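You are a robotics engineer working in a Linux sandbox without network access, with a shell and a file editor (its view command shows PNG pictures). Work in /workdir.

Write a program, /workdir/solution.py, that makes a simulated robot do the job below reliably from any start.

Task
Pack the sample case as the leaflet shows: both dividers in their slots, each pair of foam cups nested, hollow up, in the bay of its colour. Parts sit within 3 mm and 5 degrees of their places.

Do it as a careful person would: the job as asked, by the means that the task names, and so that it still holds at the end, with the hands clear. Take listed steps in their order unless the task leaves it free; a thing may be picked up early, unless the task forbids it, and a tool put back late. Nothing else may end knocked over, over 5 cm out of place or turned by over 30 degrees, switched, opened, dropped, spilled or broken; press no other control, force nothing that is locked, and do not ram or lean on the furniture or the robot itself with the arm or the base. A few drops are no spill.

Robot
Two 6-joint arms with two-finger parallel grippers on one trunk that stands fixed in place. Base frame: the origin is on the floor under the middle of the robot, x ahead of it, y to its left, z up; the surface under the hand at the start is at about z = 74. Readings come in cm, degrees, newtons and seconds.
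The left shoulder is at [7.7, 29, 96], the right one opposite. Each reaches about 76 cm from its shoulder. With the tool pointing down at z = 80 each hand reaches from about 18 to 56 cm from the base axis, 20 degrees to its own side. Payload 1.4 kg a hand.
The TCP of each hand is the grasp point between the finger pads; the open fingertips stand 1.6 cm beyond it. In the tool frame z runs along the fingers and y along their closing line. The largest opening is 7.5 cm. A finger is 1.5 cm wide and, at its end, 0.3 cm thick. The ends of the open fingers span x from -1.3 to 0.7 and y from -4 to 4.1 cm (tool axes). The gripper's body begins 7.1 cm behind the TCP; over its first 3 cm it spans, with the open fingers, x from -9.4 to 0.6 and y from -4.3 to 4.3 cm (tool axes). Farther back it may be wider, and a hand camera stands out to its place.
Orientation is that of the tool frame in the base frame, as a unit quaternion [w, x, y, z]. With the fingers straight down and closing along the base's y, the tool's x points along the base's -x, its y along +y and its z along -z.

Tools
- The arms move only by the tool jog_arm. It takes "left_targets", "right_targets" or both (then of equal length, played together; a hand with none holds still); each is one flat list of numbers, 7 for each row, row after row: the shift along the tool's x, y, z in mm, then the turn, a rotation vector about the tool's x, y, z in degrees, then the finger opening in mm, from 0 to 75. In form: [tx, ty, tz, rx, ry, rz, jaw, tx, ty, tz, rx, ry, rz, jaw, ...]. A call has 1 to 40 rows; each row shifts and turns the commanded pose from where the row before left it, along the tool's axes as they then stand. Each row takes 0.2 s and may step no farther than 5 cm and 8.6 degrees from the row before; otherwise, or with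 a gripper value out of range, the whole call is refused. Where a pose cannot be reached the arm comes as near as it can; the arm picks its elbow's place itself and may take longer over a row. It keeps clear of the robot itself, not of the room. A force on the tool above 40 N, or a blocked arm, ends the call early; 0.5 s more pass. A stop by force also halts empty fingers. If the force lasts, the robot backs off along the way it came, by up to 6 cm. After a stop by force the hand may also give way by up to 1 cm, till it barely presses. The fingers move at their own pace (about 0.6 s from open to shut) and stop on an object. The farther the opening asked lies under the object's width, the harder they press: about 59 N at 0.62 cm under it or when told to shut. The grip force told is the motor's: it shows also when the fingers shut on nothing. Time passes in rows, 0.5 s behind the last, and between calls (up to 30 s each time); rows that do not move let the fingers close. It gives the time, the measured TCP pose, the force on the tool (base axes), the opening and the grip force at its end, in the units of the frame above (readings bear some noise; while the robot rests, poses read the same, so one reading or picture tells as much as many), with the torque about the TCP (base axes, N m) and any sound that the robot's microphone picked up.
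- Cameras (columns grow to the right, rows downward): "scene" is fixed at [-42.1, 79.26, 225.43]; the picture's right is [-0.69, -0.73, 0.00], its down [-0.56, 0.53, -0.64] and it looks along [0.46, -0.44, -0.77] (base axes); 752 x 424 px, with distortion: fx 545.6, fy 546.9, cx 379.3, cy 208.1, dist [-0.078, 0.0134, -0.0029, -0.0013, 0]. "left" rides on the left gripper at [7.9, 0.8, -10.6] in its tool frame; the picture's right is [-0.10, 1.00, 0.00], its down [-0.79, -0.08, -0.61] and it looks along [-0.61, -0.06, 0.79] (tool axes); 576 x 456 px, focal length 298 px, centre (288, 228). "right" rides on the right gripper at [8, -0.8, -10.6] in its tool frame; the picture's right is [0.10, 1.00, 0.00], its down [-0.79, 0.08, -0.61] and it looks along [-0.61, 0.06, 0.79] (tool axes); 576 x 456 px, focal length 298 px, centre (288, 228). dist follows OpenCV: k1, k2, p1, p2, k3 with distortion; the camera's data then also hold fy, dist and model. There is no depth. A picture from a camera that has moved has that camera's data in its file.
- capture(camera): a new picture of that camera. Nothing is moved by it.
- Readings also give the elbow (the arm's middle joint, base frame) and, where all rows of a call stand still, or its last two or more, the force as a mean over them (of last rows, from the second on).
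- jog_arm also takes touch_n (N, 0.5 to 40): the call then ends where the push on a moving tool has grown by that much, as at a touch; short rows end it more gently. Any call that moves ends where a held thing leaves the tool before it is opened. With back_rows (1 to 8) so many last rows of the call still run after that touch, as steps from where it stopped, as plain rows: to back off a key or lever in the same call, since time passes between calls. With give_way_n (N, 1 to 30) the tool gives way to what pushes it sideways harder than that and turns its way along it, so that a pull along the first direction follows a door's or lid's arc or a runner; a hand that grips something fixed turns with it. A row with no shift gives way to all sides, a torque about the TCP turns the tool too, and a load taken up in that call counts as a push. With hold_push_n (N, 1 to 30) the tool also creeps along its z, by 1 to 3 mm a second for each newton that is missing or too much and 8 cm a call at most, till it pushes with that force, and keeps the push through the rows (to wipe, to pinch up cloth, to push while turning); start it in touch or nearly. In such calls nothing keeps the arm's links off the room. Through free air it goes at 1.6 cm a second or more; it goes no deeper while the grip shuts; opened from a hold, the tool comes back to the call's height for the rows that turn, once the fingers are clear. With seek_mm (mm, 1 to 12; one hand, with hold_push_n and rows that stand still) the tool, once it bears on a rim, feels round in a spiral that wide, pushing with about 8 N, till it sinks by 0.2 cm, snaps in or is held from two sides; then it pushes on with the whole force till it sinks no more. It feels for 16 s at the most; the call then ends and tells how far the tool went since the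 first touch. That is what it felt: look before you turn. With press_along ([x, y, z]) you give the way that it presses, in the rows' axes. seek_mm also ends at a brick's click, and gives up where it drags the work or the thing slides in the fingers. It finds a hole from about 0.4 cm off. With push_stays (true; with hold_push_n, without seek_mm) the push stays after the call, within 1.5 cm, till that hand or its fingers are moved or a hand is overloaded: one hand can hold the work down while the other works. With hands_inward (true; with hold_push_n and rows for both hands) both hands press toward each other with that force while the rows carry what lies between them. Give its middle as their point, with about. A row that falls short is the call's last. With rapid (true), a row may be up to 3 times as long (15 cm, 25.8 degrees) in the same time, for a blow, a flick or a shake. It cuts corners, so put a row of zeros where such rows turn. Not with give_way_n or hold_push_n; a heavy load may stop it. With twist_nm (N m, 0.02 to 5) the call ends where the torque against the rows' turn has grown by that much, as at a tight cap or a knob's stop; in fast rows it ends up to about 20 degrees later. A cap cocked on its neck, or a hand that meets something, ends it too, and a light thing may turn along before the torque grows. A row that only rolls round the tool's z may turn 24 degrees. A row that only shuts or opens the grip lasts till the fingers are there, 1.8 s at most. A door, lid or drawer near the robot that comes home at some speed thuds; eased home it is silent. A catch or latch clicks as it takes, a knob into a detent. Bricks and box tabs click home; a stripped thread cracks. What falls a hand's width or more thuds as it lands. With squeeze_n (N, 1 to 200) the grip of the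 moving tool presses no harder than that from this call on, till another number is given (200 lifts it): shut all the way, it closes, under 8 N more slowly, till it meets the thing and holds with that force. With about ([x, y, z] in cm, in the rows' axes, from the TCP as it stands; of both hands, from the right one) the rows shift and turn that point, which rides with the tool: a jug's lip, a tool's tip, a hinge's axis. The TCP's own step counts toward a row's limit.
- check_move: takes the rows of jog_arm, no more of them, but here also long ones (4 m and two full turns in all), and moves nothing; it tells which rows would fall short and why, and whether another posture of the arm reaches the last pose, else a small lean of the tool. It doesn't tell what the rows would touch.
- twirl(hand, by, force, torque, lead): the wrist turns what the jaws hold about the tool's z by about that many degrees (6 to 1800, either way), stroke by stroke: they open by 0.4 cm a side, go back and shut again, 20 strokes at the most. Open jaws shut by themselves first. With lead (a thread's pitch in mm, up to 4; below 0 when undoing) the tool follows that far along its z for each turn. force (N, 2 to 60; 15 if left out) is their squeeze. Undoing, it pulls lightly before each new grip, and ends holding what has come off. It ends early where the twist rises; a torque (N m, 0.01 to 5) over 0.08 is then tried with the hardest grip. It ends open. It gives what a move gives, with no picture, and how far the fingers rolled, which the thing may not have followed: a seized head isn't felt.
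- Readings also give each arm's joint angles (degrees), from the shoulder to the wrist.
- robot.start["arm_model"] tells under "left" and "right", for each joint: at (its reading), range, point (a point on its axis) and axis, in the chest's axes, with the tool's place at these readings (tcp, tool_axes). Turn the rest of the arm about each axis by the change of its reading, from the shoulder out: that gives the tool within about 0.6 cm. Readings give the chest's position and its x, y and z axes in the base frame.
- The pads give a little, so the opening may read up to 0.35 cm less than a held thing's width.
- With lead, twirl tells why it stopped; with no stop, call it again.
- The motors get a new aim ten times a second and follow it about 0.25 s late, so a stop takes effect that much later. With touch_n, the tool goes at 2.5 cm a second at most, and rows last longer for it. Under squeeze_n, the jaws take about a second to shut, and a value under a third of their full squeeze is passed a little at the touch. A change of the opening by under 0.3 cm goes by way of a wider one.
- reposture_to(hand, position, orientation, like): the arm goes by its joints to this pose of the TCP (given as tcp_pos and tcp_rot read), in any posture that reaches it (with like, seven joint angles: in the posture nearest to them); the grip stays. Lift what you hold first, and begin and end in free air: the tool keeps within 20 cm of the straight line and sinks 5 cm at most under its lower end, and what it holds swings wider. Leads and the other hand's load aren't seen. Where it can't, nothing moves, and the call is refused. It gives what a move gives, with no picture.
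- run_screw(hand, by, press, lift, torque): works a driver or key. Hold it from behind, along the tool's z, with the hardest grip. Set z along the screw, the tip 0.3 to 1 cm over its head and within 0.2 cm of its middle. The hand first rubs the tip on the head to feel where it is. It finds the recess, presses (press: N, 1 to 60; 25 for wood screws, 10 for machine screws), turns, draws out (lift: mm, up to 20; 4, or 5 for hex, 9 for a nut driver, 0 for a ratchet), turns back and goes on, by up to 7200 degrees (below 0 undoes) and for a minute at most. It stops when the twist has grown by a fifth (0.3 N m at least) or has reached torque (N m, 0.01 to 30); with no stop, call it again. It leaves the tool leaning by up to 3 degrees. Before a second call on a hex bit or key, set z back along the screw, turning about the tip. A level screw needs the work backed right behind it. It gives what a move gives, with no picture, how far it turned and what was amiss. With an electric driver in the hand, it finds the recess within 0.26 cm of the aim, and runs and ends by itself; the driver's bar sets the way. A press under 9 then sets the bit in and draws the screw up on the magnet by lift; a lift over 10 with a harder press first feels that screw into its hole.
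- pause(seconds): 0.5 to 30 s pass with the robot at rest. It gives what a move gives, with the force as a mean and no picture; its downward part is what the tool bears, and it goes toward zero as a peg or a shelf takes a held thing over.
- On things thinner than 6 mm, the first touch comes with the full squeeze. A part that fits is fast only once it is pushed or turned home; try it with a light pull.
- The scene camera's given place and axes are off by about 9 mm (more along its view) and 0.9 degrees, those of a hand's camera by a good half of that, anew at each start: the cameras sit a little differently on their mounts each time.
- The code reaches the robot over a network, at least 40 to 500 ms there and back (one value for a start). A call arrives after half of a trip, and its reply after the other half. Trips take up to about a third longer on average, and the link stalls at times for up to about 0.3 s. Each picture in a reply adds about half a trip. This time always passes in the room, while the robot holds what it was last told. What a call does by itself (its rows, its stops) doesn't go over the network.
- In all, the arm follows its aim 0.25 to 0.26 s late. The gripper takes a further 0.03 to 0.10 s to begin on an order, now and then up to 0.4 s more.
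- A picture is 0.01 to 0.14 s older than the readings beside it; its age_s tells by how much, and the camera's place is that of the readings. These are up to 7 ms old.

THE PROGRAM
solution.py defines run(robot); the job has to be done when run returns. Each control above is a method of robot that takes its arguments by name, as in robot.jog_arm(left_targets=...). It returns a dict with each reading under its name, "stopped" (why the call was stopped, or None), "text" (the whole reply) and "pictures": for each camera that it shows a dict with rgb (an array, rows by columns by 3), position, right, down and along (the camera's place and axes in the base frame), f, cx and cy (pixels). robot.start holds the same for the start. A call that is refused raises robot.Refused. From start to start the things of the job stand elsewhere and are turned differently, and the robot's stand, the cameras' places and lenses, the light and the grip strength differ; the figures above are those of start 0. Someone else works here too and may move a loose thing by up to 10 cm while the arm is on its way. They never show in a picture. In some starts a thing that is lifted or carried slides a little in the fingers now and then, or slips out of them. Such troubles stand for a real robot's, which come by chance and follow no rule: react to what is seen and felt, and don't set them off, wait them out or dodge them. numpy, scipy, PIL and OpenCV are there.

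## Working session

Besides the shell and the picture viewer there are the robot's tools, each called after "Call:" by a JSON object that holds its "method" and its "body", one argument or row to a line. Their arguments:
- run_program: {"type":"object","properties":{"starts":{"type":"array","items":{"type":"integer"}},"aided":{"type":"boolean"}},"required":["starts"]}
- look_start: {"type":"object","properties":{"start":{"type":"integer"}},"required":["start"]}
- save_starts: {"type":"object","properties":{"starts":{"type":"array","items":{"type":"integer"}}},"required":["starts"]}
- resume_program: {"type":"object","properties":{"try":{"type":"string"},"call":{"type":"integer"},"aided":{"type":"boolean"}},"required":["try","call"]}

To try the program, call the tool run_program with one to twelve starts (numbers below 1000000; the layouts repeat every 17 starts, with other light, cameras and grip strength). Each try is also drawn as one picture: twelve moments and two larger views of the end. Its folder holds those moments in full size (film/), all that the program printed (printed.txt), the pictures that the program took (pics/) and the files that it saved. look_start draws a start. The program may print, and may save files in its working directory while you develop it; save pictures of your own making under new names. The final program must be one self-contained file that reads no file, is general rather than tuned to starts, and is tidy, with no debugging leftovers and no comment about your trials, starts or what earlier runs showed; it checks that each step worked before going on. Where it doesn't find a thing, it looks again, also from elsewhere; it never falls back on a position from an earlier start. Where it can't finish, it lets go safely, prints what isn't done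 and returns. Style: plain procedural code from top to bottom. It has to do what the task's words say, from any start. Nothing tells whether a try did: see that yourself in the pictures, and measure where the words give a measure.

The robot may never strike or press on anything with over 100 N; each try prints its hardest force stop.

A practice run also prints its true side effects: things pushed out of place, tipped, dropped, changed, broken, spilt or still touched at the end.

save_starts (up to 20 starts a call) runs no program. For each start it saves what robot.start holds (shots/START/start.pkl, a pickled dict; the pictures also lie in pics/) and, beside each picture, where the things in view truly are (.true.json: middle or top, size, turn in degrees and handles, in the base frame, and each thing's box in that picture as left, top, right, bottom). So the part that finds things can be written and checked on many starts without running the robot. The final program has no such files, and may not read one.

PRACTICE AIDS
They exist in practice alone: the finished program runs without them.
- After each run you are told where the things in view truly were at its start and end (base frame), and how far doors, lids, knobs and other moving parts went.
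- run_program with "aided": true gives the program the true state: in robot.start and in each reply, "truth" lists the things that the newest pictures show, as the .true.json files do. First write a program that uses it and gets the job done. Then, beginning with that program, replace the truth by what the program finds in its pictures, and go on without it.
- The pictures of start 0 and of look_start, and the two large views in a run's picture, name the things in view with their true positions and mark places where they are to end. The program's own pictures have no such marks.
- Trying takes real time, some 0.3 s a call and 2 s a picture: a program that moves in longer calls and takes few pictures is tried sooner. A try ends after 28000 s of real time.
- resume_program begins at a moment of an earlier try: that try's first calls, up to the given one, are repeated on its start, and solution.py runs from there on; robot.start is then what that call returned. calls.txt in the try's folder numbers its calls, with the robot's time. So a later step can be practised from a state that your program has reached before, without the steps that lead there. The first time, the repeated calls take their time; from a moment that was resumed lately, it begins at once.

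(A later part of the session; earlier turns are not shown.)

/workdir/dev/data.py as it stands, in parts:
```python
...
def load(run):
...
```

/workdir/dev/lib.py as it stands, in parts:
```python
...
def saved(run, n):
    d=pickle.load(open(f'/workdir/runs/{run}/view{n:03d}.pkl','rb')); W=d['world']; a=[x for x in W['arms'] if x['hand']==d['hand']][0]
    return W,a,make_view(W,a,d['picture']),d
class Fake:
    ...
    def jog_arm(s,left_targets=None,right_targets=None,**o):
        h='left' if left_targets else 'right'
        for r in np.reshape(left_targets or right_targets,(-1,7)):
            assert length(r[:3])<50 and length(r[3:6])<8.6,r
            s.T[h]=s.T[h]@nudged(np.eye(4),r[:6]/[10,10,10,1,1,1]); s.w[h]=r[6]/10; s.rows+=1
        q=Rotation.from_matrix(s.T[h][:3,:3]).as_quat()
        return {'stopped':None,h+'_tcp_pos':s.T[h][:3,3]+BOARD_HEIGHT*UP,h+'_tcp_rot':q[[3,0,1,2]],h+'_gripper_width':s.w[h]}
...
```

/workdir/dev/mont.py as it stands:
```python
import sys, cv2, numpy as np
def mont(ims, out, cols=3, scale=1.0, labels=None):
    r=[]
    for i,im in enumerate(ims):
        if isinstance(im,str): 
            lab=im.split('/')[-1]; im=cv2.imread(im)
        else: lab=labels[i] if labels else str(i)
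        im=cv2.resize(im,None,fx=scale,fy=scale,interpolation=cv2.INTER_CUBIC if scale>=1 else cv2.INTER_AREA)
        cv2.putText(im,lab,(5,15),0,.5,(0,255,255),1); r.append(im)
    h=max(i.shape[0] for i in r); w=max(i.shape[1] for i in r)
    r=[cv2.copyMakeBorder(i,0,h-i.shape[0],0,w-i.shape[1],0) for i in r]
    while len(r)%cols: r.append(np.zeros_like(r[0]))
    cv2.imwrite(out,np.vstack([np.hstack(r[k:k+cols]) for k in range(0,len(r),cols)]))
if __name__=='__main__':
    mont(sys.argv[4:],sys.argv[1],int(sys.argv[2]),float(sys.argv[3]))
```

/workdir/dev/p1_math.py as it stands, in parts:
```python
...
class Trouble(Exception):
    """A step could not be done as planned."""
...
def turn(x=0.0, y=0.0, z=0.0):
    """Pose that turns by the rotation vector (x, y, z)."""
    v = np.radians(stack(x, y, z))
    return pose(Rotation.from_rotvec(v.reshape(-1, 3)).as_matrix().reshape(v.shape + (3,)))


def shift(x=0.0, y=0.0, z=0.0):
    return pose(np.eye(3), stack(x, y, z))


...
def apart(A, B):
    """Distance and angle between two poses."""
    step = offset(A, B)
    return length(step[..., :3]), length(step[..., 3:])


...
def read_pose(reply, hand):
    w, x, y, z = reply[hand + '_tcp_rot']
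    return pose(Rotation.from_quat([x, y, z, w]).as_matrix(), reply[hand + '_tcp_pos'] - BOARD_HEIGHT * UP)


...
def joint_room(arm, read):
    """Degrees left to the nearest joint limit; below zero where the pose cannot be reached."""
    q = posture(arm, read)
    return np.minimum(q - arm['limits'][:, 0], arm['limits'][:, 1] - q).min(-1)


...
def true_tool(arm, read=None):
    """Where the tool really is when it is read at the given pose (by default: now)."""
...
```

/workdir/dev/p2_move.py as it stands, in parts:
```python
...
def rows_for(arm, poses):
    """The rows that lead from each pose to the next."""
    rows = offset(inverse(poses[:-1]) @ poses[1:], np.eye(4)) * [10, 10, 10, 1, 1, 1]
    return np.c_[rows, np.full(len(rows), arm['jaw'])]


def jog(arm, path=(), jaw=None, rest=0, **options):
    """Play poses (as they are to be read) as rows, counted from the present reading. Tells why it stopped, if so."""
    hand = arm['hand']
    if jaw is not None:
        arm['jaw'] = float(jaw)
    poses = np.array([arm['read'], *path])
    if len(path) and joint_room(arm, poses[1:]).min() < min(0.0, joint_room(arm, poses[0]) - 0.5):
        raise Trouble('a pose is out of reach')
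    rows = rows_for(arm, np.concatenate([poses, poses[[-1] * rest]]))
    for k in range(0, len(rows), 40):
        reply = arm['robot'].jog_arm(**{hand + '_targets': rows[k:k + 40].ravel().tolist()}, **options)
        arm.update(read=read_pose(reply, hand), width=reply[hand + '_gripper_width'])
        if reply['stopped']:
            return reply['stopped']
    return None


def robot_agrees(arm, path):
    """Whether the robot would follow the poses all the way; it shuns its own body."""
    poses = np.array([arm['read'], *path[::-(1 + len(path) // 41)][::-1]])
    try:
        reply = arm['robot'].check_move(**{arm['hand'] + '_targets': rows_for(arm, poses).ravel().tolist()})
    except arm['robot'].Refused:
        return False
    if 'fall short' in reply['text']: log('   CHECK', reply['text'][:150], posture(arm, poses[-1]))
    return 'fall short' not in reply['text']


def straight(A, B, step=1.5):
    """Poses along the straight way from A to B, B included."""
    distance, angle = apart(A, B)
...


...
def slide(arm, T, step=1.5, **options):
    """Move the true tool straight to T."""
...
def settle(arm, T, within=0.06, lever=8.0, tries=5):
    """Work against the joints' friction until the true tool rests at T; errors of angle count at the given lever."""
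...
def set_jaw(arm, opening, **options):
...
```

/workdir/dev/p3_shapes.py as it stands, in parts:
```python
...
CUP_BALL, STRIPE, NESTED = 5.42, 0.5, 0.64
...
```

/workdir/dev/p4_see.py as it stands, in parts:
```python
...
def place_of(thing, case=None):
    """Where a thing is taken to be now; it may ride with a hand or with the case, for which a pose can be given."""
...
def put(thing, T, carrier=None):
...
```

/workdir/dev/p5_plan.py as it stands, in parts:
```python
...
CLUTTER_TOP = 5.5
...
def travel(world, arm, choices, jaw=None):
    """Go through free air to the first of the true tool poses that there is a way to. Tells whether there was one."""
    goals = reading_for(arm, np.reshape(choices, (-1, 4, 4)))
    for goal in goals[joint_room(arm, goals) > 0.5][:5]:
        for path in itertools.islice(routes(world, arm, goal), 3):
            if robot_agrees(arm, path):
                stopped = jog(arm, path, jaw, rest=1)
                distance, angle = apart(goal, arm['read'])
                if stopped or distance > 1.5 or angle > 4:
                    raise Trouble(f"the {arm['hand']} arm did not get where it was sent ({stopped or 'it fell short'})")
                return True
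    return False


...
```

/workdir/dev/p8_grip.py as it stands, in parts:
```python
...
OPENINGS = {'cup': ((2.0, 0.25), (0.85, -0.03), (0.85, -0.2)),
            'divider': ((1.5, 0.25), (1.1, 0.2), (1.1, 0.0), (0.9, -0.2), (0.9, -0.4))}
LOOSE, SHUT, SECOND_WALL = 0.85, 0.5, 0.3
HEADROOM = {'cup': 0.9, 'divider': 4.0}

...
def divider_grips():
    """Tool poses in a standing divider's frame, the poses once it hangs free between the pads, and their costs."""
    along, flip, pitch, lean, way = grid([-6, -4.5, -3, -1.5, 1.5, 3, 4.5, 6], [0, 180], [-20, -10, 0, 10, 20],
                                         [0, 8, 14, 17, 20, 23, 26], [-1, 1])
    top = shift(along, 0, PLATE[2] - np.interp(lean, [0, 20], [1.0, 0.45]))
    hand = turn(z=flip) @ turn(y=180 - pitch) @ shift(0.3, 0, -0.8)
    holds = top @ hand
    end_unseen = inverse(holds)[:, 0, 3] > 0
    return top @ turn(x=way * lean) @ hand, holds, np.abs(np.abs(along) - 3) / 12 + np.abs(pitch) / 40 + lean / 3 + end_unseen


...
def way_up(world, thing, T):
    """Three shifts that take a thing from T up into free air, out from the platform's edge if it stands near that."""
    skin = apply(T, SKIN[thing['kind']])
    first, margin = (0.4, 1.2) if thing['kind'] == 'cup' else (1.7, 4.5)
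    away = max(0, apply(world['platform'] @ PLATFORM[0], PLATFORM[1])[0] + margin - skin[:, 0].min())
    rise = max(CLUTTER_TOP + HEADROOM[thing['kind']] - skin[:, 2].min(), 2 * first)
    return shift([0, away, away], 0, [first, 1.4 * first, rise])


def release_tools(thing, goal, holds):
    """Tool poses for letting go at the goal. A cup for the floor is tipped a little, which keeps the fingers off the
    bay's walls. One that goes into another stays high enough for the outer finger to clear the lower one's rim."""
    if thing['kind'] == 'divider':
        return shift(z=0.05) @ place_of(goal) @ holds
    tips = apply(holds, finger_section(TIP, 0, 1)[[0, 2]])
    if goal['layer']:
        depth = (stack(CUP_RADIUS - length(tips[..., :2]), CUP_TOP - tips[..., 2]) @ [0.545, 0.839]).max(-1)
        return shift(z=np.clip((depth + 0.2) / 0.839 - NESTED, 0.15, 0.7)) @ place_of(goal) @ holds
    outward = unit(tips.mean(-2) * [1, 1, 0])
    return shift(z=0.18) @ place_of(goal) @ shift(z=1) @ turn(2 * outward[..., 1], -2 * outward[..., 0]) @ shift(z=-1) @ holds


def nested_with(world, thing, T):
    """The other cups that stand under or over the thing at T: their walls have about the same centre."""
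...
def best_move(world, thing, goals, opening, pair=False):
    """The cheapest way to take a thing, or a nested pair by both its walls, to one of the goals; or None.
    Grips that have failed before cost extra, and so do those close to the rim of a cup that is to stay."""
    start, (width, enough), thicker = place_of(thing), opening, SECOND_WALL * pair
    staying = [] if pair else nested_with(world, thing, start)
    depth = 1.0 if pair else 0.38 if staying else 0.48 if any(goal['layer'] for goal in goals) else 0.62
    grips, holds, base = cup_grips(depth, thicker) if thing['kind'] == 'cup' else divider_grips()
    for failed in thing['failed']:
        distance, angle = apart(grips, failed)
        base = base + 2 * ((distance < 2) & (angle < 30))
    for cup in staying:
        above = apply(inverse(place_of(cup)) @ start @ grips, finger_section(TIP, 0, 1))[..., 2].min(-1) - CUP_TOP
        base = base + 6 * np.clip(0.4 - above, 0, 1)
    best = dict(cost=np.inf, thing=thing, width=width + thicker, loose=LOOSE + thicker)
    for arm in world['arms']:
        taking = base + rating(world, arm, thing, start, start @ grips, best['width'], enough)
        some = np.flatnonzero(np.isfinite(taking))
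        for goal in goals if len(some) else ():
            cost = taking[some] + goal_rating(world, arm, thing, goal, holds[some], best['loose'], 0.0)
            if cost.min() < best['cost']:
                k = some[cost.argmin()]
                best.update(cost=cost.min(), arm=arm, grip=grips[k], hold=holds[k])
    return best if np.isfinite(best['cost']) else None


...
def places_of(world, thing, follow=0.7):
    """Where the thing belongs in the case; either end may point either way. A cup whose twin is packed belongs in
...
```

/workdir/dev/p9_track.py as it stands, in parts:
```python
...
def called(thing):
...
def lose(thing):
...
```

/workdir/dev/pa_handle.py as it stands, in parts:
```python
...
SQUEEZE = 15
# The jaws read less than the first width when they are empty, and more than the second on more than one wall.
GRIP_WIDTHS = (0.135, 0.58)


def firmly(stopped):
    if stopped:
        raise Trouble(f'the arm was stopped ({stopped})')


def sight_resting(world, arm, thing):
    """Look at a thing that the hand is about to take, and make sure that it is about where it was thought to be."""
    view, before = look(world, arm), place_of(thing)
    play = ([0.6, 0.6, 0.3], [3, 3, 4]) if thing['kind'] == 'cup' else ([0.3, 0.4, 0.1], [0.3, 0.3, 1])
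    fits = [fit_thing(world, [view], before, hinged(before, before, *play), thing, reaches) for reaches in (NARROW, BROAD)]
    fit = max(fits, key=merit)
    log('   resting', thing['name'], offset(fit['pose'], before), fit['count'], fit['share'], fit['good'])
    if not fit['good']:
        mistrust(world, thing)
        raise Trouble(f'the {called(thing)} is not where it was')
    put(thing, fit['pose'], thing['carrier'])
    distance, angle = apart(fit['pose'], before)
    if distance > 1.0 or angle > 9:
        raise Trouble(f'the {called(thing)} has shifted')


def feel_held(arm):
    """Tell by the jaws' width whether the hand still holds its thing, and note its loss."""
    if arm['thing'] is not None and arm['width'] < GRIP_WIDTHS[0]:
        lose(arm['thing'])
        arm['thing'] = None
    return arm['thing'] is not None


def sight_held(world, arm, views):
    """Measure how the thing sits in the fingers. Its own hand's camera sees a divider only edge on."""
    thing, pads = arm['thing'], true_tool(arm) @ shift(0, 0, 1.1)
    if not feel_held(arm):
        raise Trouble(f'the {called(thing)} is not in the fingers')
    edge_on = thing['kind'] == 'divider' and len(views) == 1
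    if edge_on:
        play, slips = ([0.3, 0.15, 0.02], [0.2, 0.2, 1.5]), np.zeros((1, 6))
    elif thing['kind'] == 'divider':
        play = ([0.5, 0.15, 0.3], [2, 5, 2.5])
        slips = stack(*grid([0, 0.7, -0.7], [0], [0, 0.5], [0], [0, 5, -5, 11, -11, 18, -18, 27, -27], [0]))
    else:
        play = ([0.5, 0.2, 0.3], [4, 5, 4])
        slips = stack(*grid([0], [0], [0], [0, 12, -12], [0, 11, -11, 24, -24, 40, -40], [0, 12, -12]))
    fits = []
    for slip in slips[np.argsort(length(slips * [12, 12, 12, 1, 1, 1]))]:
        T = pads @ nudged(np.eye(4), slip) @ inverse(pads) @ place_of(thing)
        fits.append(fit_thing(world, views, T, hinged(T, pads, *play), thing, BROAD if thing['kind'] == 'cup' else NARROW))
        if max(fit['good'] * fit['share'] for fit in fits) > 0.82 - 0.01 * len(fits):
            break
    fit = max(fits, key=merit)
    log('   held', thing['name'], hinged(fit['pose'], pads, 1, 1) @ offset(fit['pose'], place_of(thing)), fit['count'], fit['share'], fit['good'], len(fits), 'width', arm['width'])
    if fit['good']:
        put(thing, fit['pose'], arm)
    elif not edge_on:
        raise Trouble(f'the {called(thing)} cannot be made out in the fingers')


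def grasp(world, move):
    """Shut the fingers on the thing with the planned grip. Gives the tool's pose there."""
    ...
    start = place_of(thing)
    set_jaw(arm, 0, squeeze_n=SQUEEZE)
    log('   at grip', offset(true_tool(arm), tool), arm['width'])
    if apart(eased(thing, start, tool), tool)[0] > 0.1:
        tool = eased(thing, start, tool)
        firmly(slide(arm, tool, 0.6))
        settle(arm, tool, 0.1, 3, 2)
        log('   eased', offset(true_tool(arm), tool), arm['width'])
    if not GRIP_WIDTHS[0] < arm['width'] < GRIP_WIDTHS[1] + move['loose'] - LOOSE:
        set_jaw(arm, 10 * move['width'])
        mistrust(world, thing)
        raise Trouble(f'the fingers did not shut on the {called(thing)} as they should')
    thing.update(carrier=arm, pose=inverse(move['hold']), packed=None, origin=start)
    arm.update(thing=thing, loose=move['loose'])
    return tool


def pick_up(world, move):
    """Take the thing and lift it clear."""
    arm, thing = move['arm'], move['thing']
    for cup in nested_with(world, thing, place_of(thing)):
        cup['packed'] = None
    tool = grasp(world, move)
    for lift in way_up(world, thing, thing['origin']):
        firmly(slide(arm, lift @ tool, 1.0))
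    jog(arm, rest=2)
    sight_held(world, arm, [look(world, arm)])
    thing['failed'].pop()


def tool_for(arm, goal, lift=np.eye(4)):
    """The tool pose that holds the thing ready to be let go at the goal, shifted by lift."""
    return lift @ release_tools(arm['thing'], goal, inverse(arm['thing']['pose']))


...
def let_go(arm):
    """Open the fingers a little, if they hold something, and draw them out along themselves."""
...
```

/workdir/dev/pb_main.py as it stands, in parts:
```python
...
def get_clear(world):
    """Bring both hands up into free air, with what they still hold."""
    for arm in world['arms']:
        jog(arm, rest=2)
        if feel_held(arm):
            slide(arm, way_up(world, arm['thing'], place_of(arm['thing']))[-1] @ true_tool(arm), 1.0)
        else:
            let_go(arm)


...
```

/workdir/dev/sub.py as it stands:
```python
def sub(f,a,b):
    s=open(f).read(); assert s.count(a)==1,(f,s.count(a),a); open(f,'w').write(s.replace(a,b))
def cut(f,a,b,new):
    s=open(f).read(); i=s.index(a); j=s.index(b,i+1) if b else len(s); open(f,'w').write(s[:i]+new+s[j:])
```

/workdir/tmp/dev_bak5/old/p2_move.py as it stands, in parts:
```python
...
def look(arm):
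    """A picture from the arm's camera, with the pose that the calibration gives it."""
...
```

```bash
cd /workdir/dev; sed -n 365,470p ../runs/019_start8/log.txt | cut -c1-200
```

```text
   at grip [-0.04 -0.02  0.06  0.15 -0.15 -0.11] 0.25
[view 112] right pick_up<take<next_step
   held pink [-0.03  0.03 -0.08 -1.25  1.33  5.76] 114 0.97 True 1 width 0.25
   deliver [ 0. inf]
[view 113] right sight_work<set_down<deliver
   case [-0.09  0.01 -0.19 -0.2  -0.12  0.04] 140 0.9 0.86 1
   held pink [ 0.1   0.05 -0.02  0.16 -0.61  0.29] 101 0.86 True 1 width 0.26
[view 114] right sight_work<steer<set_down
   case [-0.03  0.04 -0.02 -0.04 -0.02  0.04] 127 0.88 0.8 1
   held pink [-0.07 -0.02 -0.02 -0.08  0.33 -0.25] 96 0.81 True 1 width 0.26
   at 4.28 miss 0.14 [-0.13 -0.05 -0.02  0.07  0.57 -0.04] tool [-0.14  0.07  0.03 -0.12  0.5  -0.39]
[view 115] right sight_work<steer<lower_cup
   case [-0.1   0.11  0.01  0.03  0.05  0.12] 135 0.85 0.76 1
   held pink [ 0.07 -0.07  0.07 -0.08  0.16  0.06] 97 0.97 True 1 width 0.26
   at 0.7 miss 0.11 [ 0.08 -0.03  0.02  0.12  0.14  0.11] tool [ 0.08  0.03  0.05 -0.02  0.15  0.2 ]
[view 116] right sight_work<steer<lower_cup
   case [ 0.14 -0.21  0.04  0.03 -0.03 -0.29] 142 0.79 0.71 6
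   held pink [-0.1   0.05 -0.05 -0.13  0.16 -0.16] 100 1.0 True 1 width 0.25
   at 0 miss 0.14 [-0.09  0.09 -0.05  0.17  0.23  0.27] tool [-0.04 -0.1  -0.02  0.09  0.25 -0.25]
[view 117] right sight_work<steer<lower_cup
   case [ 0.01  0.08  0.04 -0.02 -0.04  0.07] 141 0.78 0.67 6
   held pink [ 0.01  0.02 -0.02  0.   -0.07  0.09] 100 1.0 True 1 width 0.25
   at 0 miss 0.08 [-0.01 -0.08 -0.05 -0.16  0.06 -0.02] tool [ 0.01  0.    0.01 -0.17  0.03  0.17]
   release [-0.01 -0.06 -0.03 -0.16  0.06 -0.02] lift 0.39 gap 0.45 az [-0.8 -0.6]
[view 118] right release<set_down<deliver
   case [ 0.02 -0.08 -0.   -0.01  0.    0.01] 166 0.8 0.72 2
   measured pink cup []
INSPECT unseen pink cup
[view 119] right look_at<inspect_closely<next_step
   case [ 0.15  0.01 -0.01  0.01 -0.48  0.21] 344 0.91 0.86 1
   measured pink cup [(np.int64(122), np.float64(0.94))]
INSPECT pink cup 1 False [0.96 0.73 0.16] [-0.05  1.02  0.27  9.42  1.32  1.05]
move pink cup left 1.34 2.0
[view 120] left sight_resting<grasp<pick_up
   resting pink [-0.06  0.23 -0.04  2.74  0.58 -0.63] 114 0.96 True
[view 121] left sight_resting<grasp<pick_up
   resting pink [-0.   -0.05  0.1  -0.03 -0.16  0.13] 115 0.95 True
   at grip [ 0.   -0.01 -0.03  0.1   0.05  0.05] 0.09
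TROUBLE the fingers did not shut on the pink cup as they should
[view 122] right look_at<find_case<review
   case [-0.05  0.16 -0.04  0.3   0.61 -0.16] 343 0.8 0.75 1
   measured blue divider [(np.int64(57), np.float64(0.98))]
INSPECT blue divider 0 True [-0.02 -0.03] [ 0.01 -0.01  0.    0.13  0.17  0.09]
   measured yellow divider [(np.int64(78), np.float64(0.89))]
INSPECT yellow divider 0 True [ 0.1  -0.01] [-0.04 -0.02  0.14  0.2   0.38 -0.02]
   measured black cup [(np.int64(120), np.float64(0.88))]
INSPECT black cup 1 True [0.05 0.06 0.11] [-0.08 -0.04 -0.15 -1.52  0.42 -0.14]
   measured beige cup [(np.int64(111), np.float64(1.0))]
INSPECT beige cup 0 True [0.11] [-0.11 -0.02  0.08  0.21 -0.02 -1.12]
   measured white cup [(np.int64(134), np.float64(1.0))]
INSPECT white cup 0 True [0.08] [ 0.02  0.05  0.13 -0.61  0.23 -0.63]
[view 123] right look_at<inspect_closely<next_step
   case [ 0.02 -0.11  0.02 -0.22 -0.5   0.18] 318 0.91 0.86 1
   measured pink cup [(np.int64(130), np.float64(0.97))]
INSPECT pink cup 0 False [0.72] [ 0.57  0.91  0.9  14.34 -0.47  4.87]
move pink cup left 1.22 2.0
[view 124] left sight_resting<grasp<pick_up
   resting pink [-0.    0.04  0.02  0.03  0.04 -0.1 ] 106 0.92 True
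[view 125] left sight_resting<grasp<pick_up
   resting pink [-0.01 -0.04  0.04 -0.16  0.02  0.01] 109 0.96 True
TROUBLE the fingers do not get to the pink cup
[view 126] right look_at<find_case<review
   case [-0.03  0.13 -0.04  0.19  0.52 -0.13] 349 0.8 0.74 1
   measured blue divider [(np.int64(58), np.float64(1.0))]
INSPECT blue divider 0 True [-0.01 -0.01] [ 0.01  0.04 -0.    0.06  0.24  0.03]
   measured yellow divider [(np.int64(83), np.float64(0.94))]
INSPECT yellow divider 0 True [ 0.1  -0.01] [-0.05 -0.02  0.13  0.19  0.43 -0.  ]
   measured black cup [(np.int64(121), np.float64(0.89))]
INSPECT black cup 1 True [0.06 0.07 0.1 ] [-0.07 -0.04 -0.16 -1.43  0.45 -0.04]
   measured beige cup [(np.int64(111), np.float64(1.0))]
INSPECT beige cup 0 True [0.12] [-0.12 -0.03  0.08  0.02  0.07 -1.17]
   measured white cup [(np.int64(134), np.float64(1.0))]
INSPECT white cup 0 True [0.08] [ 0.03  0.04  0.12 -0.73  0.18 -0.7 ]
move pink cup left 3.15 2.0
[view 127] left sight_resting<grasp<pick_up
   resting pink [ 0.06 -0.06  0.06 -0.1  -0.48  0.09] 108 0.95 True
[view 128] left sight_resting<grasp<pick_up
   resting pink [-0.13 -0.16  0.11 -0.09 -0.08 -0.1 ] 107 0.96 True
   at grip [-0.02 -0.02 -0.07  0.04  0.12 -0.06] 0.01
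TROUBLE the fingers did not shut on the pink cup as they should
[view 129] right look_at<find_case<review
   case [ 0.01 -0.08 -0.03 -0.04 -0.02 -0.08] 349 0.79 0.73 1
   measured blue divider [(np.int64(53), np.float64(0.98))]
INSPECT blue divider 0 True [-0.03 -0.04] [0.   0.   0.01 0.07 0.26 0.04]
   measured yellow divider [(np.int64(86), np.float64(0.98))]
INSPECT yellow divider 0 True [ 0.1  -0.01] [-0.05 -0.02  0.13  0.18  0.45  0.02]
   measured black cup [(np.int64(123), np.float64(0.9))]
INSPECT black cup 1 True [0.1  0.1  0.11] [-0.05 -0.03 -0.2  -1.37  0.43 -0.04]
   measured beige cup [(np.int64(113), np.float64(1.0))]
INSPECT beige cup 0 True [0.12] [-0.12 -0.02  0.08  0.18  0.12 -1.14]
   measured white cup [(np.int64(134), np.float64(1.0))]
INSPECT white cup 0 True [0.08] [ 0.02  0.04  0.12 -0.71  0.3  -0.63]
[view 130] right look_at<inspect_closely<next_step
   case [ 0.08 -0.13  0.07 -0.18 -0.48  0.12] 324 0.9 0.88 1
   measured pink cup [(np.int64(132), np.float64(0.99))]
INSPECT pink cup 0 False [0.96] [ 1.24 -0.17  0.87  5.62 -8.6  -0.41]
move pink cup left 7.08 2.0
[view 131] left sight_resting<grasp<pick_up
   resting pink [-0.    0.07  0.   -0.16  0.03 -0.1 ] 111 0.97 True
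[view 132] left sight_resting<grasp<pick_up
   resting pink [-0.04 -0.03  0.    0.05  0.07 -0.06] 109 0.96 True
   at grip [-0.08  0.13 -0.22  0.1   0.09  0.05] 0.17
[view 133] left pick_up<take<put_right
   held pink [ 0.   -0.05 -0.15 -3.73 -0.58  5.8 ] 105 0.88 True 1 width 0.17
[view 134] right look_at<inspect_closely<next_step
   case [ 0.01 -0.08 -0.01 -0.05 -0.06 -0.1 ] 337 0.93 0.89 1
```

```bash
cd /workdir/dev; grep -n -A16 "move yellow" ../runs/019_start31/log.txt | cut -c1-200 | head -40; for r in 017_start5 018_start22 018_start31; do echo $r; grep -A12 "move yellow" ../runs/$r/log.txt | cut -c1-200 | head -16; done; cat t19.py
```

```text
174:move yellow divider right 9.6 1.1
175-[view 52] right sight_resting<grasp<pick_up
176-   resting yellow [ 0.11 -0.11 -0.08 -0.05  0.21  0.16] 89 0.95 True
177-[view 53] right sight_resting<grasp<pick_up
178-   resting yellow [ 0.02 -0.05 -0.03  0.01  0.07 -0.16] 74 0.94 True
179-   at grip [ 0.35  0.07 -0.03  0.3  -0.89  0.46] 0.56
180-   eased [-0.02  0.07  0.03  0.32  0.01  0.01] 0.35
181-[view 54] right pick_up<take<next_step
182-   held yellow [ 0.2   0.03  0.   -0.09  0.02 -0.63] 23 0.43 False 1 width 0.29
183-   deliver [ 0. inf]
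184-TROUBLE the right arm did not get where it was sent (it fell short)
185-[view 55] left look_at<find_case<review
186-   case [-0.62  0.01 -0.08  0.09  0.04 -1.2 ] 69 0.11 0.11 6
187-   measured blue divider [(np.int64(59), np.float64(0.94))]
188-INSPECT blue divider 0 True [-0.02 -0.02] [ 0.03 -0.02  0.01 -0.62 -0.33 -0.07]
189-   noticed beige 1.43 [ 42.61 -17.22  -0.08] 0.01
190-   noticed black 0.86 [41.5  25.51 -0.18] 0.01
017_start5
move yellow divider left 8.62
[view 40] left sight_resting<pick_up<take
   resting yellow [ 0.13  0.12 -0.06  0.04  0.13  0.18] 68 0.92 True
[view 41] left sight_resting<pick_up<take
   resting yellow [ 0.03  0.08 -0.04  0.02  0.07 -0.01] 63 0.94 True
   at grip [ 0.33 -0.1  -0.06  0.11 -0.87 -0.22] 0.48
[view 42] left pick_up<take<next_step
   held yellow [-0.    0.02 -0.   -0.01  0.   -2.09] 13 0.54 False 1 width 0.24
   deliver [inf  0.]
TROUBLE the left arm did not get where it was sent (stopped in row 13 (left hand): the held thing left the tool; the commanded pose is now the measured one)
[view 43] left look_at<find_case<review
   case [ 0.05  0.08 -0.03  0.12 -0.12  0.08] 545 0.99 0.97 1
INSPECT blue divider 0 True [0.03 0.04] [-0.02  0.03 -0.    0.01 -0.03  0.06] 90 0.98
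018_start22
move yellow divider left 7.71
[view 36] left sight_resting<pick_up<take
   resting yellow [-0.22  0.06 -0.04  0.07  0.11  0.11] 82 0.95 True
[view 37] left sight_resting<pick_up<take
   resting yellow [ 0.02  0.03 -0.02 -0.01  0.03  0.02] 70 0.96 True
   at grip [ 0.28 -0.12 -0.17  0.42 -0.93 -0.2 ] 0.44
   eased [-0.04 -0.08 -0.   -0.35  0.25  0.13] 0.25
[view 38] left pick_up<take<next_step
   held yellow [ 0.19  0.03 -0.   -0.    0.02  0.21] 40 0.8 True 1 width 0.27
   deliver [inf  0.]
[view 39] left sight_work<set_down<deliver
   case [-0.06  0.1  -0.06  0.23  0.08 -0.05] 552 0.9 0.8 1
   held yellow [ 0.04 -0.06 -0.    0.02  0.02  0.01] 44 0.79 True 1 width 0.27
018_start31
from lib import *
for s in map(int,sys.argv[1:]) if len(sys.argv)>1 else range(17):
    W=true_world(s); out=[]; t0=time.time(); C=W['case']['pose']
    for th in W['things']: th.update(failed=[],packed=None)
    for th in W['things'][:2]:
        m=best_move(W,th,places_of(W,th),OPENINGS['divider'][0])
        out.append('None' if m is None else '%s %.1f'%(m['arm']['hand'][0],m['cost']))
        put(th,place_of(places_of(W,th)[0]))
    f=lambda m:' --  ' if m is None else '%s%.1f:%d'%(m['arm']['hand'][0],m['cost'],round(np.degrees(np.arcsin(abs(m['grip'][:3,2]@np.cross(UP,unit((m['grip']@shift(.08,0,TIP))[:3,3]*[1,1,0])))))/10))
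    for th in W['things'][2:]:
        o=[]; tw=twin(W,th); keep=dict(tw)
        o.append(f(best_move(W,th,places_of(W,th),OPENINGS['cup'][0])))
        g=places_of(W,th)[0]
        tw.update(packed=True,pose=g['pose'],carrier=g['carrier'])
        o.append(f(best_move(W,th,places_of(W,th),OPENINGS['cup'][0])))
        tw.update(keep)
        out.append('/'.join(o))
    for th in W['things'][2:]:
        g=places_of(W,th)[0]; th.update(packed=True,pose=g['pose'],carrier=g['carrier'])
    out.append('\n     ')
    for th in W['things'][3::2]:
        tw=twin(W,th); o=[]; k1,k2=dict(th),dict(tw); g=dict(nearest_place(W,th),layer=0)
        o.append(f(best_move(W,th,places_of(W,th),OPENINGS['cup'][1])))
        for dx,dy in ((.35,.35),(-.35,.35),(.35,-.35),(-.35,-.35)):
            th['pose']=shift(dx,dy)@k1['pose']; tw['pose']=shift(dx,dy)@k2['pose']
            o.append(f(best_move(W,th,[g],OPENINGS['cup'][1],True)))
        th.update(k1); tw.update(k2); out.append('/'.join(o))
    print(s,' | '.join(out),round(time.time()-t0,1),flush=True)
```

```bash
cd /workdir/dev; RAW=1 C=2 python3 v.py 019_start31 52 53 54 3; ls ../runs/019_start31 | grep -v "^view\|^spy"; ls ../runs/019_start31/film; python3 - <<'E'
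import json
for s in (5,14,0):
    t=json.load(open(f'/workdir/shots/{s}/pics/000_scene.true.json'))['things']
    for x in t:
        if x['name']!='foam cup': print(s,{k:v for k,v in x.items() if k not in('box',)})
E
```

```text
calls.txt
film
film.png
jogs.pkl
log.txt
pics
printed.txt
solution.py
00_0s.png
01_59s.png
02_101s.png
03_181s.png
04_285s.png
05_400s.png
06_626s.png
07_819s.png
08_1018s.png
09_1256s.png
10_1475s.png
11_1805s.png
5 {'name': 'slotted divider', 'centre': [21.2, 5.5, 77.0], 'size': [22.5, 0.3, 4.4], 'yaw': -90.0, 'tilt': 0, 'foot_top_z': [74.8, 79.2]}
5 {'name': 'slotted divider', 'centre': [17.7, 5.5, 77.0], 'size': [22.5, 0.3, 4.4], 'yaw': -90.0, 'tilt': 0, 'foot_top_z': [74.8, 79.2]}
5 {'name': 'sample case', 'centre': [36.0, 5.5, 77.3], 'size': [23.6, 23.6, 5.0], 'yaw': -90.0, 'tilt': 0, 'foot_top_z': [74.8, 79.8]}
5 {'name': 'sample case board', 'centre': [32.0, 5.5, 75.1], 'size': [86.0, 32.0, 2.2], 'yaw': -90.0, 'tilt': 0, 'foot_top_z': [74.0, 76.2]}
5 {'name': 'sample case leaflet', 'centre': [61.7, -4.0, 87.3], 'size': [42.0, 19.3, 26.5], 'yaw': -95.0, 'tilt': 0, 'foot_top_z': [74.0, 100.5]}
14 {'name': 'slotted divider', 'centre': [21.2, 5.5, 77.0], 'size': [22.5, 0.3, 4.4], 'yaw': -90.0, 'tilt': 0, 'foot_top_z': [74.8, 79.2]}
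14 {'name': 'slotted divider', 'centre': [17.7, 5.5, 77.0], 'size': [22.5, 0.3, 4.4], 'yaw': -90.0, 'tilt': 0, 'foot_top_z': [74.8, 79.2]}
14 {'name': 'sample case', 'centre': [36.0, 5.5, 77.3], 'size': [23.6, 23.6, 5.0], 'yaw': -90.0, 'tilt': 0, 'foot_top_z': [74.8, 79.8]}
14 {'name': 'sample case board', 'centre': [32.0, 5.5, 75.1], 'size': [86.0, 32.0, 2.2], 'yaw': -90.0, 'tilt': 0, 'foot_top_z': [74.0, 76.2]}
14 {'name': 'sample case leaflet', 'centre': [64.0, -3.2, 87.3], 'size': [42.0, 19.3, 26.5], 'yaw': -80.0, 'tilt': 0, 'foot_top_z': [74.0, 100.5]}
0 {'name': 'slotted divider', 'centre': [31.2, -4.5, 77.0], 'size': [22.5, 0.3, 4.4], 'yaw': -90.0, 'tilt': 0, 'foot_top_z': [74.8, 79.2]}
0 {'name': 'slotted divider', 'centre': [27.7, -4.5, 77.0], 'size': [22.5, 0.3, 4.4], 'yaw': -90.0, 'tilt': 0, 'foot_top_z': [74.8, 79.2]}
0 {'name': 'sample case board', 'centre': [42.0, -4.5, 75.1], 'size': [86.0, 32.0, 2.2], 'yaw': -90.0, 'tilt': 0, 'foot_top_z': [74.0, 76.2]}
0 {'name': 'sample case', 'centre': [46.0, -4.5, 77.3], 'size': [23.6, 23.6, 5.0], 'yaw': -90.0, 'tilt': 0, 'foot_top_z': [74.8, 79.8]}
```

View /workdir/tmp/m.png

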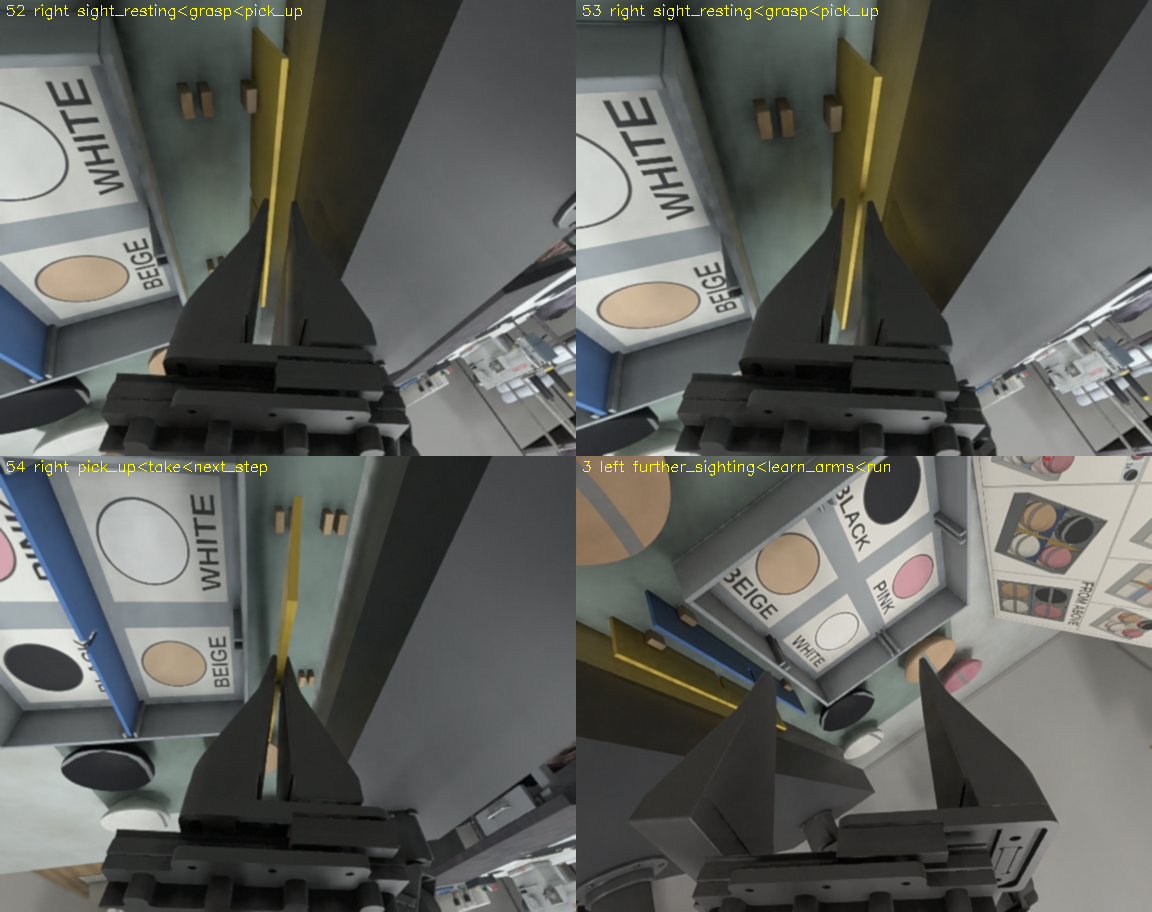

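```bash
cd /workdir/dev; cat > t63.py <<'E'
from lib import *
rows=[]
for run in ('019_start18','019_start8','019_start12','019_start23','019_start13','019_start31'):
    J=pickle.load(open(f'../runs/{run}/jogs.pkl','rb'))
    for n,h,k,rest,qb,qa,qe,b,a,e in J:
        if k: rows.append((run[-2:],n,h,k,rest,apart(a,b)[0],*apart(a,e)))
for name,sel in (('slides',lambda r:r[4]==0),('rest',lambda r:r[4]>0)):
    R=[r for r in rows if sel(r)]
    print(name,len(R),np.percentile([r[6] for r in R],[50,90,99,100]),np.percentile([r[7] for r in R],[50,90,99,100]))
    for r in sorted(R,key=lambda r:-r[6])[:10]: print('  ',r[:5],np.array(r[5:]))
E
python3 t63.py
```

```text
slides 664 [0.14 0.28 0.45 1.98] [0.29 0.54 0.87 5.79]
   ('31', 54, 'right', 5, 0) [4.53 1.98 5.79]
   ('31', 55, 'right', 4, 0) [3.4  1.74 4.82]
   ('31', 54, 'right', 8, 0) [6.98 1.11 4.98]
   ('18', 230, 'left', 4, 0) [1.6  0.61 0.69]
   ('13', 127, 'left', 3, 0) [2.38 0.59 0.77]
   ('t8', 142, 'left', 3, 0) [1.32 0.53 0.75]
   ('t8', 128, 'left', 2, 0) [0.88 0.47 0.46]
   ('t8', 141, 'left', 2, 0) [0.56 0.45 0.3 ]
   ('13', 124, 'right', 1, 0) [0.11 0.43 0.62]
   ('13', 28, 'left', 1, 0) [0.46 0.42 0.77]
rest 1924 [0.17 0.43 0.67 1.7 ] [0.33 0.86 1.18 5.98]
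   ('31', 55, 'right', 15, 1) [9.18 1.7  5.98]
   ('18', 221, 'left', 24, 1) [58.08  0.92  0.7 ]
   ('t8', 127, 'left', 28, 1) [63.78  0.8   0.97]
   ('31', 183, 'left', 8, 1) [18.29  0.79  1.42]
   ('12', 127, 'left', 25, 1) [59.22  0.78  0.93]
   ('31', 151, 'left', 29, 1) [43.94  0.76  0.55]
   ('12', 13, 'left', 21, 1) [50.61  0.75  1.34]
   ('t8', 120, 'left', 25, 1) [62.82  0.75  0.58]
   ('13', 207, 'right', 8, 1) [19.06  0.74  0.97]
   ('18', 149, 'right', 8, 1) [20.2   0.73  1.21]
```

```bash
cd /workdir/dev; mkdir -p ../tmp/dev_bak6 && cp p*.py ../tmp/dev_bak6/; cat > /tmp/ed.py <<'E'
from sub import *
cut('p2_move.py','def jog(','def robot_agrees','''def play(arm, poses, **options):
    """Play the steps from each pose to the next as rows. Tells why the robot stopped them, if it did."""
    hand, rows = arm['hand'], rows_for(arm, poses)
    for k in range(0, len(rows), 40):
        reply = arm['robot'].jog_arm(**{hand + '_targets': rows[k:k + 40].ravel().tolist()}, **options)
        arm.update(read=read_pose(reply, hand), width=reply[hand + '_gripper_width'])
        if reply['stopped']:
            return reply['stopped']
    return None


def jog(arm, path=(), jaw=None, rest=0, **options):
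    """Go through poses (as they are to be read), counted from the present reading. Tells why it stopped, if so.
    An arm that is held back on its way ceases to push."""
    if jaw is not None:
        arm['jaw'] = float(jaw)
    poses = np.array([arm['read'], *path])
    if len(path) and joint_room(arm, poses[1:]).min() < min(0.0, joint_room(arm, poses[0]) - 0.5):
        raise Trouble('a pose is out of reach')
    stopped = play(arm, np.concatenate([poses, poses[[-1] * rest]]), **options)
    distance, angle = apart(poses[-1], arm['read'])
    if not stopped and (distance > 1.4 or angle > 3):
        play(arm, np.array([poses[-1], *straight(poses[-1], arm['read'])]))
        return 'it is held back'
    return stopped


def firmly(stopped):
    if stopped:
        raise Trouble(f'an arm did not get where it was sent ({stopped})')


''')
cut('pa_handle.py','def firmly','def sight_resting','')
sub('p5_plan.py','''                stopped = jog(arm, path, jaw, rest=1)
                distance, angle = apart(goal, arm['read'])
                if stopped or distance > 1.5 or angle > 4:
                    raise Trouble(f"the {arm['hand']} arm did not get where it was sent ({stopped or 'it fell short'})")
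''','''                firmly(jog(arm, path, jaw, rest=1))
''')
sub('p8_grip.py',"HEADROOM = {'cup': 0.9, 'divider': 4.0}","HEADROOM = {'cup': 0.9, 'divider': 7.0}")
sub('p8_grip.py',"""    return top @ turn(x=way * lean) @ hand, holds, np.abs(np.abs(along) - 3) / 12 + np.abs(pitch) / 40 + lean / 3 + end_unseen
""","""    cost = np.abs(np.abs(along) - 3) / 12 + np.abs(pitch) / 40 + lean * (1 / 4 + np.abs(along) / 40) + end_unseen
    return top @ turn(x=way * lean) @ hand, holds, cost
""")
sub('p8_grip.py',"(0.4, 1.2) if thing['kind'] == 'cup' else (1.7, 4.5)","(0.4, 1.2) if thing['kind'] == 'cup' else (2.8, 3.5)")
sub('p8_grip.py',"""skin[:, 2].min(), 2 * first)
    return shift([0, away, away], 0, [first, 1.4 * first, rise])""","""skin[:, 2].min(), first + 0.4)
    return shift([0, away, away], 0, [first, first + 0.2, rise])""")
sub('p8_grip.py',"- NESTED, 0.15, 0.7)","- NESTED, 0.28, 0.7)")
sub('p8_grip.py',"0.38 if staying else 0.48 if any(goal['layer'] for goal in goals) else 0.62","0.42 if staying else 0.56 if any(goal['layer'] for goal in goals) else 0.72")
sub('pa_handle.py',"""# The jaws read less than the first width when they are empty, and more than the second on more than one wall.
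GRIP_WIDTHS = (0.135, 0.58)
""","""# Widths that the shut jaws read: less than the first when empty, and between the others on one well taken wall.
EMPTY, THINNEST, THICKEST = 0.065, 0.135, 0.58
""")
cut('pa_handle.py','def feel_held','def sight_held','''def feel_held(arm, least=EMPTY):
    """Tell by the jaws' width whether the hand still holds its thing, and note its loss."""
    if arm['thing'] is not None and arm['width'] < least:
        lose(arm['thing'])
        arm['thing'] = None
        set_jaw(arm, 10 * LOOSE)
    return arm['thing'] is not None


''')
sub('pa_handle.py',"""    if not feel_held(arm):
        raise Trouble(f'the {called(thing)} is not in the fingers')
    edge_on""","""    edge_on""")
sub('pa_handle.py',"""    if fit['good']:
        put(thing, fit['pose'], arm)
""","""    if not feel_held(arm, EMPTY if fit['good'] else THINNEST):
        raise Trouble(f'the {called(thing)} is not in the fingers')
    if fit['good']:
        put(thing, fit['pose'], arm)
""")
sub('pa_handle.py',"GRIP_WIDTHS[0] < arm['width'] < GRIP_WIDTHS[1] +","THINNEST < arm['width'] < THICKEST +")
cut('pa_handle.py','def pick_up','def tool_for','''def lift_clear(world, arm, tool):
    """Raise the held thing from the tool's pose into free air."""
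    for lift in way_up(world, arm['thing'], tool @ arm['thing']['pose']):
        firmly(slide(arm, lift @ tool, 1.0))
        settle(arm, lift @ tool, 0.35, 5, 2)
    jog(arm, rest=2)


def pick_up(world, move):
    """Take the thing and lift it clear."""
    arm, thing = move['arm'], move['thing']
    for cup in nested_with(world, thing, place_of(thing)):
        cup['packed'] = None
    lift_clear(world, arm, grasp(world, move))
    sight_held(world, arm, [look(world, arm)])
    thing['failed'].pop()


''')
sub('pb_main.py',"""        if feel_held(arm):
            slide(arm, way_up(world, arm['thing'], place_of(arm['thing']))[-1] @ true_tool(arm), 1.0)
        else:
            let_go(arm)
""","""        if not feel_held(arm):
            let_go(arm)
        elif place_of(arm['thing'])[2, 3] < CLUTTER_TOP + HEADROOM[arm['thing']['kind']]:
            lift_clear(world, arm, true_tool(arm))
""")
E
PYTHONPATH=. python3 /tmp/ed.py; grep -n "GRIP_WIDTHS" p*.py; cat > t64.py <<'E'
from lib import *
# divider grips at real worlds
log=lambda *a:None
import re
for run in sys.argv[1:]:
    L=open(f'/workdir/runs/{run}/log.txt').read().split('\n')
    for i,l in enumerate(L):
        if l.startswith('move') and 'divider' in l:
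            n=int(L[i+1].split()[1][:-1]); W,a,v,d=saved(run,n); th=[t for t in W['things'] if t['name']==l.split()[1]][0]
            th['failed']=[]; th.setdefault('retries',0)
            for op in OPENINGS['divider']:
                m=best_move(W,th,places_of(W,th),op)
                if m: break
            if m:
                g=m['grip']; print(run,l,'->',op,m['arm']['hand'],'%.1f'%m['cost'],'along %.1f'%(g@shift(-.3,0,.8))[0,3],'lean %.0f'%np.degrees(np.arcsin(g[1,2])),'pitch %.0f'%np.degrees(np.arcsin(g[0,2])), 'platform',W['platform'][0,3].round(2))
            else: print(run,l,'NONE')
E
python3 t64.py 019_start31 018_start22 017_start5 018_start31 019_start18 019_start8 019_start12 019_start13 019_start23 2>&1 | tail -30
```

```text
019_start31 move blue divider left 2.67 1.5 -> (1.5, 0.25) left 2.4 along 1.5 lean 8 pitch -0 platform 0.31
019_start31 move yellow divider right 9.6 1.1 -> (1.1, 0.2) right 10.4 along -4.5 lean 23 pitch 10 platform 0.31
018_start22 move blue divider left 1.45 -> (1.5, 0.25) left 1.5 along 3.0 lean 0 pitch -10 platform 1.56
018_start22 move yellow divider left 7.71 -> (1.5, 0.25) left 7.9 along 3.0 lean 20 pitch -10 platform 1.56
017_start5 move blue divider left 3.53 -> (1.5, 0.25) left 1.4 along 3.0 lean 0 pitch -0 platform 1.22
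017_start5 move yellow divider left 8.62 -> (1.5, 0.25) left 7.9 along 1.5 lean 19 pitch -20 platform 1.22
018_start31 move blue divider left 2.67 -> (1.5, 0.25) left 2.4 along 1.5 lean 8 pitch -0 platform 0.19
019_start18 move blue divider right 0.0 1.5 -> (1.5, 0.25) right 0.0 along -3.0 lean 0 pitch 0 platform 0.32
019_start18 move yellow divider right 0.0 1.5 -> (1.5, 0.25) right 0.0 along -3.0 lean 0 pitch 0 platform 0.32
019_start8 move blue divider right 0.0 1.5 -> (1.5, 0.25) right 0.0 along -3.0 lean 0 pitch 0 platform -0.37
019_start8 move yellow divider right 0.0 1.5 -> (1.5, 0.25) right 0.1 along -3.0 lean 0 pitch 0 platform -0.37
019_start12 move blue divider right 0.29 1.5 -> (1.5, 0.25) right 0.5 along -3.0 lean 0 pitch 20 platform 0.57
019_start12 move yellow divider right 0.25 1.5 -> (1.5, 0.25) right 0.4 along -4.5 lean 0 pitch 10 platform 0.57
019_start13 move blue divider left 0.01 1.5 -> (1.5, 0.25) left 0.2 along 3.0 lean 0 pitch -10 platform -0.71
019_start13 move yellow divider left 0.03 1.5 -> (1.5, 0.25) left 0.2 along 3.0 lean 0 pitch -10 platform -0.71
019_start23 move blue divider left 0.0 1.5 -> (1.5, 0.25) left 0.1 along 3.0 lean 0 pitch -0 platform -1.41
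019_start23 move yellow divider right 0.12 1.5 -> (1.5, 0.25) right 0.2 along -3.0 lean 0 pitch 10 platform -1.41
```

```bash
cd /workdir; grep -c "left the tool" runs/01[789]_*/log.txt | grep -v ":0"; grep -B6 -A3 "left the tool" runs/018_*/log.txt | cut -c1-230; for r in runs/01[789]_*; do echo $r $(grep -c TROUBLE $r/log.txt) $(tail -1 $r/printed.txt | cut -c1-100); done
```

```text
runs/017_start5/log.txt:1
runs/018_start13/log.txt:3
runs/018_start13/log.txt-[view 93] left sight_resting<pick_up<take
runs/018_start13/log.txt-   resting black [ 0.   -0.01  0.06  0.07 -0.02  0.05] 130 0.87 True
runs/018_start13/log.txt-   at grip [ 0.08  0.02  0.11  0.06 -0.09  0.11] 0.17
runs/018_start13/log.txt-[view 94] left pick_up<take<next_step
runs/018_start13/log.txt-   held black [ 0.09 -0.02  0.07  3.41  0.4  -3.12] 121 0.92 True 1 width 0.2
runs/018_start13/log.txt-   deliver [ 0. inf]
runs/018_start13/log.txt:TROUBLE the left arm did not get where it was sent (stopped in row 8 (left hand): the held thing left the tool; the commanded pose is now the measured one)
runs/018_start13/log.txt-[view 95] left look_at<find_case<review
runs/018_start13/log.txt-   case [ 0.13 -0.05 -0.13  0.06 -0.   -0.02] 369 0.89 0.77 1
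runs/018_start13/log.txt-INSPECT blue divider 0 True [0.02 0.03] [ 0.03 -0.    0.01  0.21 -0.06 -0.  ] 61 0.97
--
runs/018_start13/log.txt-   deliver [ inf 0.   0.   0.22  inf  inf  inf  inf  inf  inf 0.02  inf  inf  inf  inf  inf]
runs/018_start13/log.txt-[view 199] left sight_work<set_down<deliver
runs/018_start13/log.txt-   held black [ 0.    0.04  0.01  0.07 -0.05 -0.41] 117 0.92 True 1 width 0.37
runs/018_start13/log.txt-[view 200] left sight_work<steer<set_down
runs/018_start13/log.txt-   held black [ 0.05 -0.   -0.01  0.02  0.12  0.11] 116 0.91 True 1 width 0.37
runs/018_start13/log.txt-   at 5.45 miss 0.15 [-0.12 -0.02  0.14 -0.19  0.53  0.03] tool [-0.03 -0.    0.13 -0.16  0.46  0.18]
runs/018_start13/log.txt:TROUBLE the arm was stopped (stopped in row 6 (left hand): the held thing left the tool; the commanded pose is now the measured one)
runs/018_start13/log.txt-[view 201] left look_at<find_case<review
runs/018_start13/log.txt-   case [ 0.08 -0.17  0.15 -0.02 -0.07  0.01] 392 0.87 0.83 1
runs/018_start13/log.txt-INSPECT blue divider 0 True [0.02 0.03] [ 0.01  0.01  0.03 -0.12 -0.09 -0.14] 69 0.93
--
runs/018_start13/log.txt-INSPECT beige cup 0 True [0.15] [-0.11 -0.04  0.01  0.13 -0.73 -0.91] 46 0.9
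runs/018_start13/log.txt-INSPECT white cup 0 True [0.01] [ 0.01  0.01 -0.02  0.24 -0.06  0.35] 111 1.0
runs/018_start13/log.txt-   noticed black 5 [54.81 12.35  1.05] 32.83
runs/018_start13/log.txt-[view 216] left look_at<inspect_closely<next_step
runs/018_start13/log.txt-   case [-0.    0.15  0.03  0.11 -0.48  0.16] 309 0.86 0.84 1
runs/018_start13/log.txt-INSPECT unseen black cup 100 0.65 0.23 [1.8  0.02 0.02]
runs/018_start13/log.txt:TROUBLE the left arm did not get where it was sent (stopped in row 9 (left hand): the held thing left the tool; the commanded pose is now the measured one)
runs/018_start13/log.txt-[view 217] left look_at<find_case<review
runs/018_start13/log.txt-   case [-0.07 -0.19  0.01 -0.01  0.22 -0.14] 326 0.89 0.81 1
runs/018_start13/log.txt-INSPECT blue divider 0 True [0.02 0.02] [-0.01  0.01  0.04 -0.01 -0.27 -0.  ] 60 0.97
runs/017_start0 11 Stopped: the fingers did not shut on the beige cup as they should. Not packed: beige cup, beige cup,
runs/017_start2 2 The case is packed.
runs/017_start20 11 Stopped: the pink cup cannot be made out in the fingers. Not packed: pink cup, beige cup, white cup
runs/017_start27 11 Stopped: the black cup cannot be made out in the fingers. Not packed: black cup, black cup, pink cup
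runs/017_start5 11 Stopped: there is no grip for a yellow divider. Not packed: yellow divider, black cup, black cup, pi
runs/017_start7 11 Stopped: the pink cup cannot be made out in the fingers. Not packed: black cup, pink cup, pink cup,
runs/018_start12 1 The case is packed.
runs/018_start13 9 Stopped: the parts do not come to sit in their places. Not packed: black cup, black cup, pink cup, b
runs/018_start15 4 The case is packed.
runs/018_start16 0 The case is packed.
runs/018_start18 11 Stopped: the black cup is not where it was. Not packed: black cup, black cup, pink cup, beige cup, w
runs/018_start22 0 The case is packed.
runs/018_start23 4 The case is packed.
runs/018_start28 2 The case is packed.
runs/018_start31 11 Stopped: there is no grip for a yellow divider. Not packed: yellow divider, black cup, black cup, pi
runs/018_start37 0 The case is packed.
runs/018_start8 11 Stopped: the fingers did not shut on the black cup as they should. Not packed: black cup, black cup,
runs/018_start9 0 The case is packed.
runs/019_start12 0 The case is packed.
runs/019_start13 7 Stopped: a pink cup is not to be seen. Not packed: pink cup, beige cup, white cup
runs/019_start18 5 The case is packed.
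runs/019_start23 0 The case is packed.
runs/019_start31 8 Stopped: a yellow divider is not to be seen. Not packed: yellow divider, black cup, black cup, pink
runs/019_start8 4 The case is packed.
```

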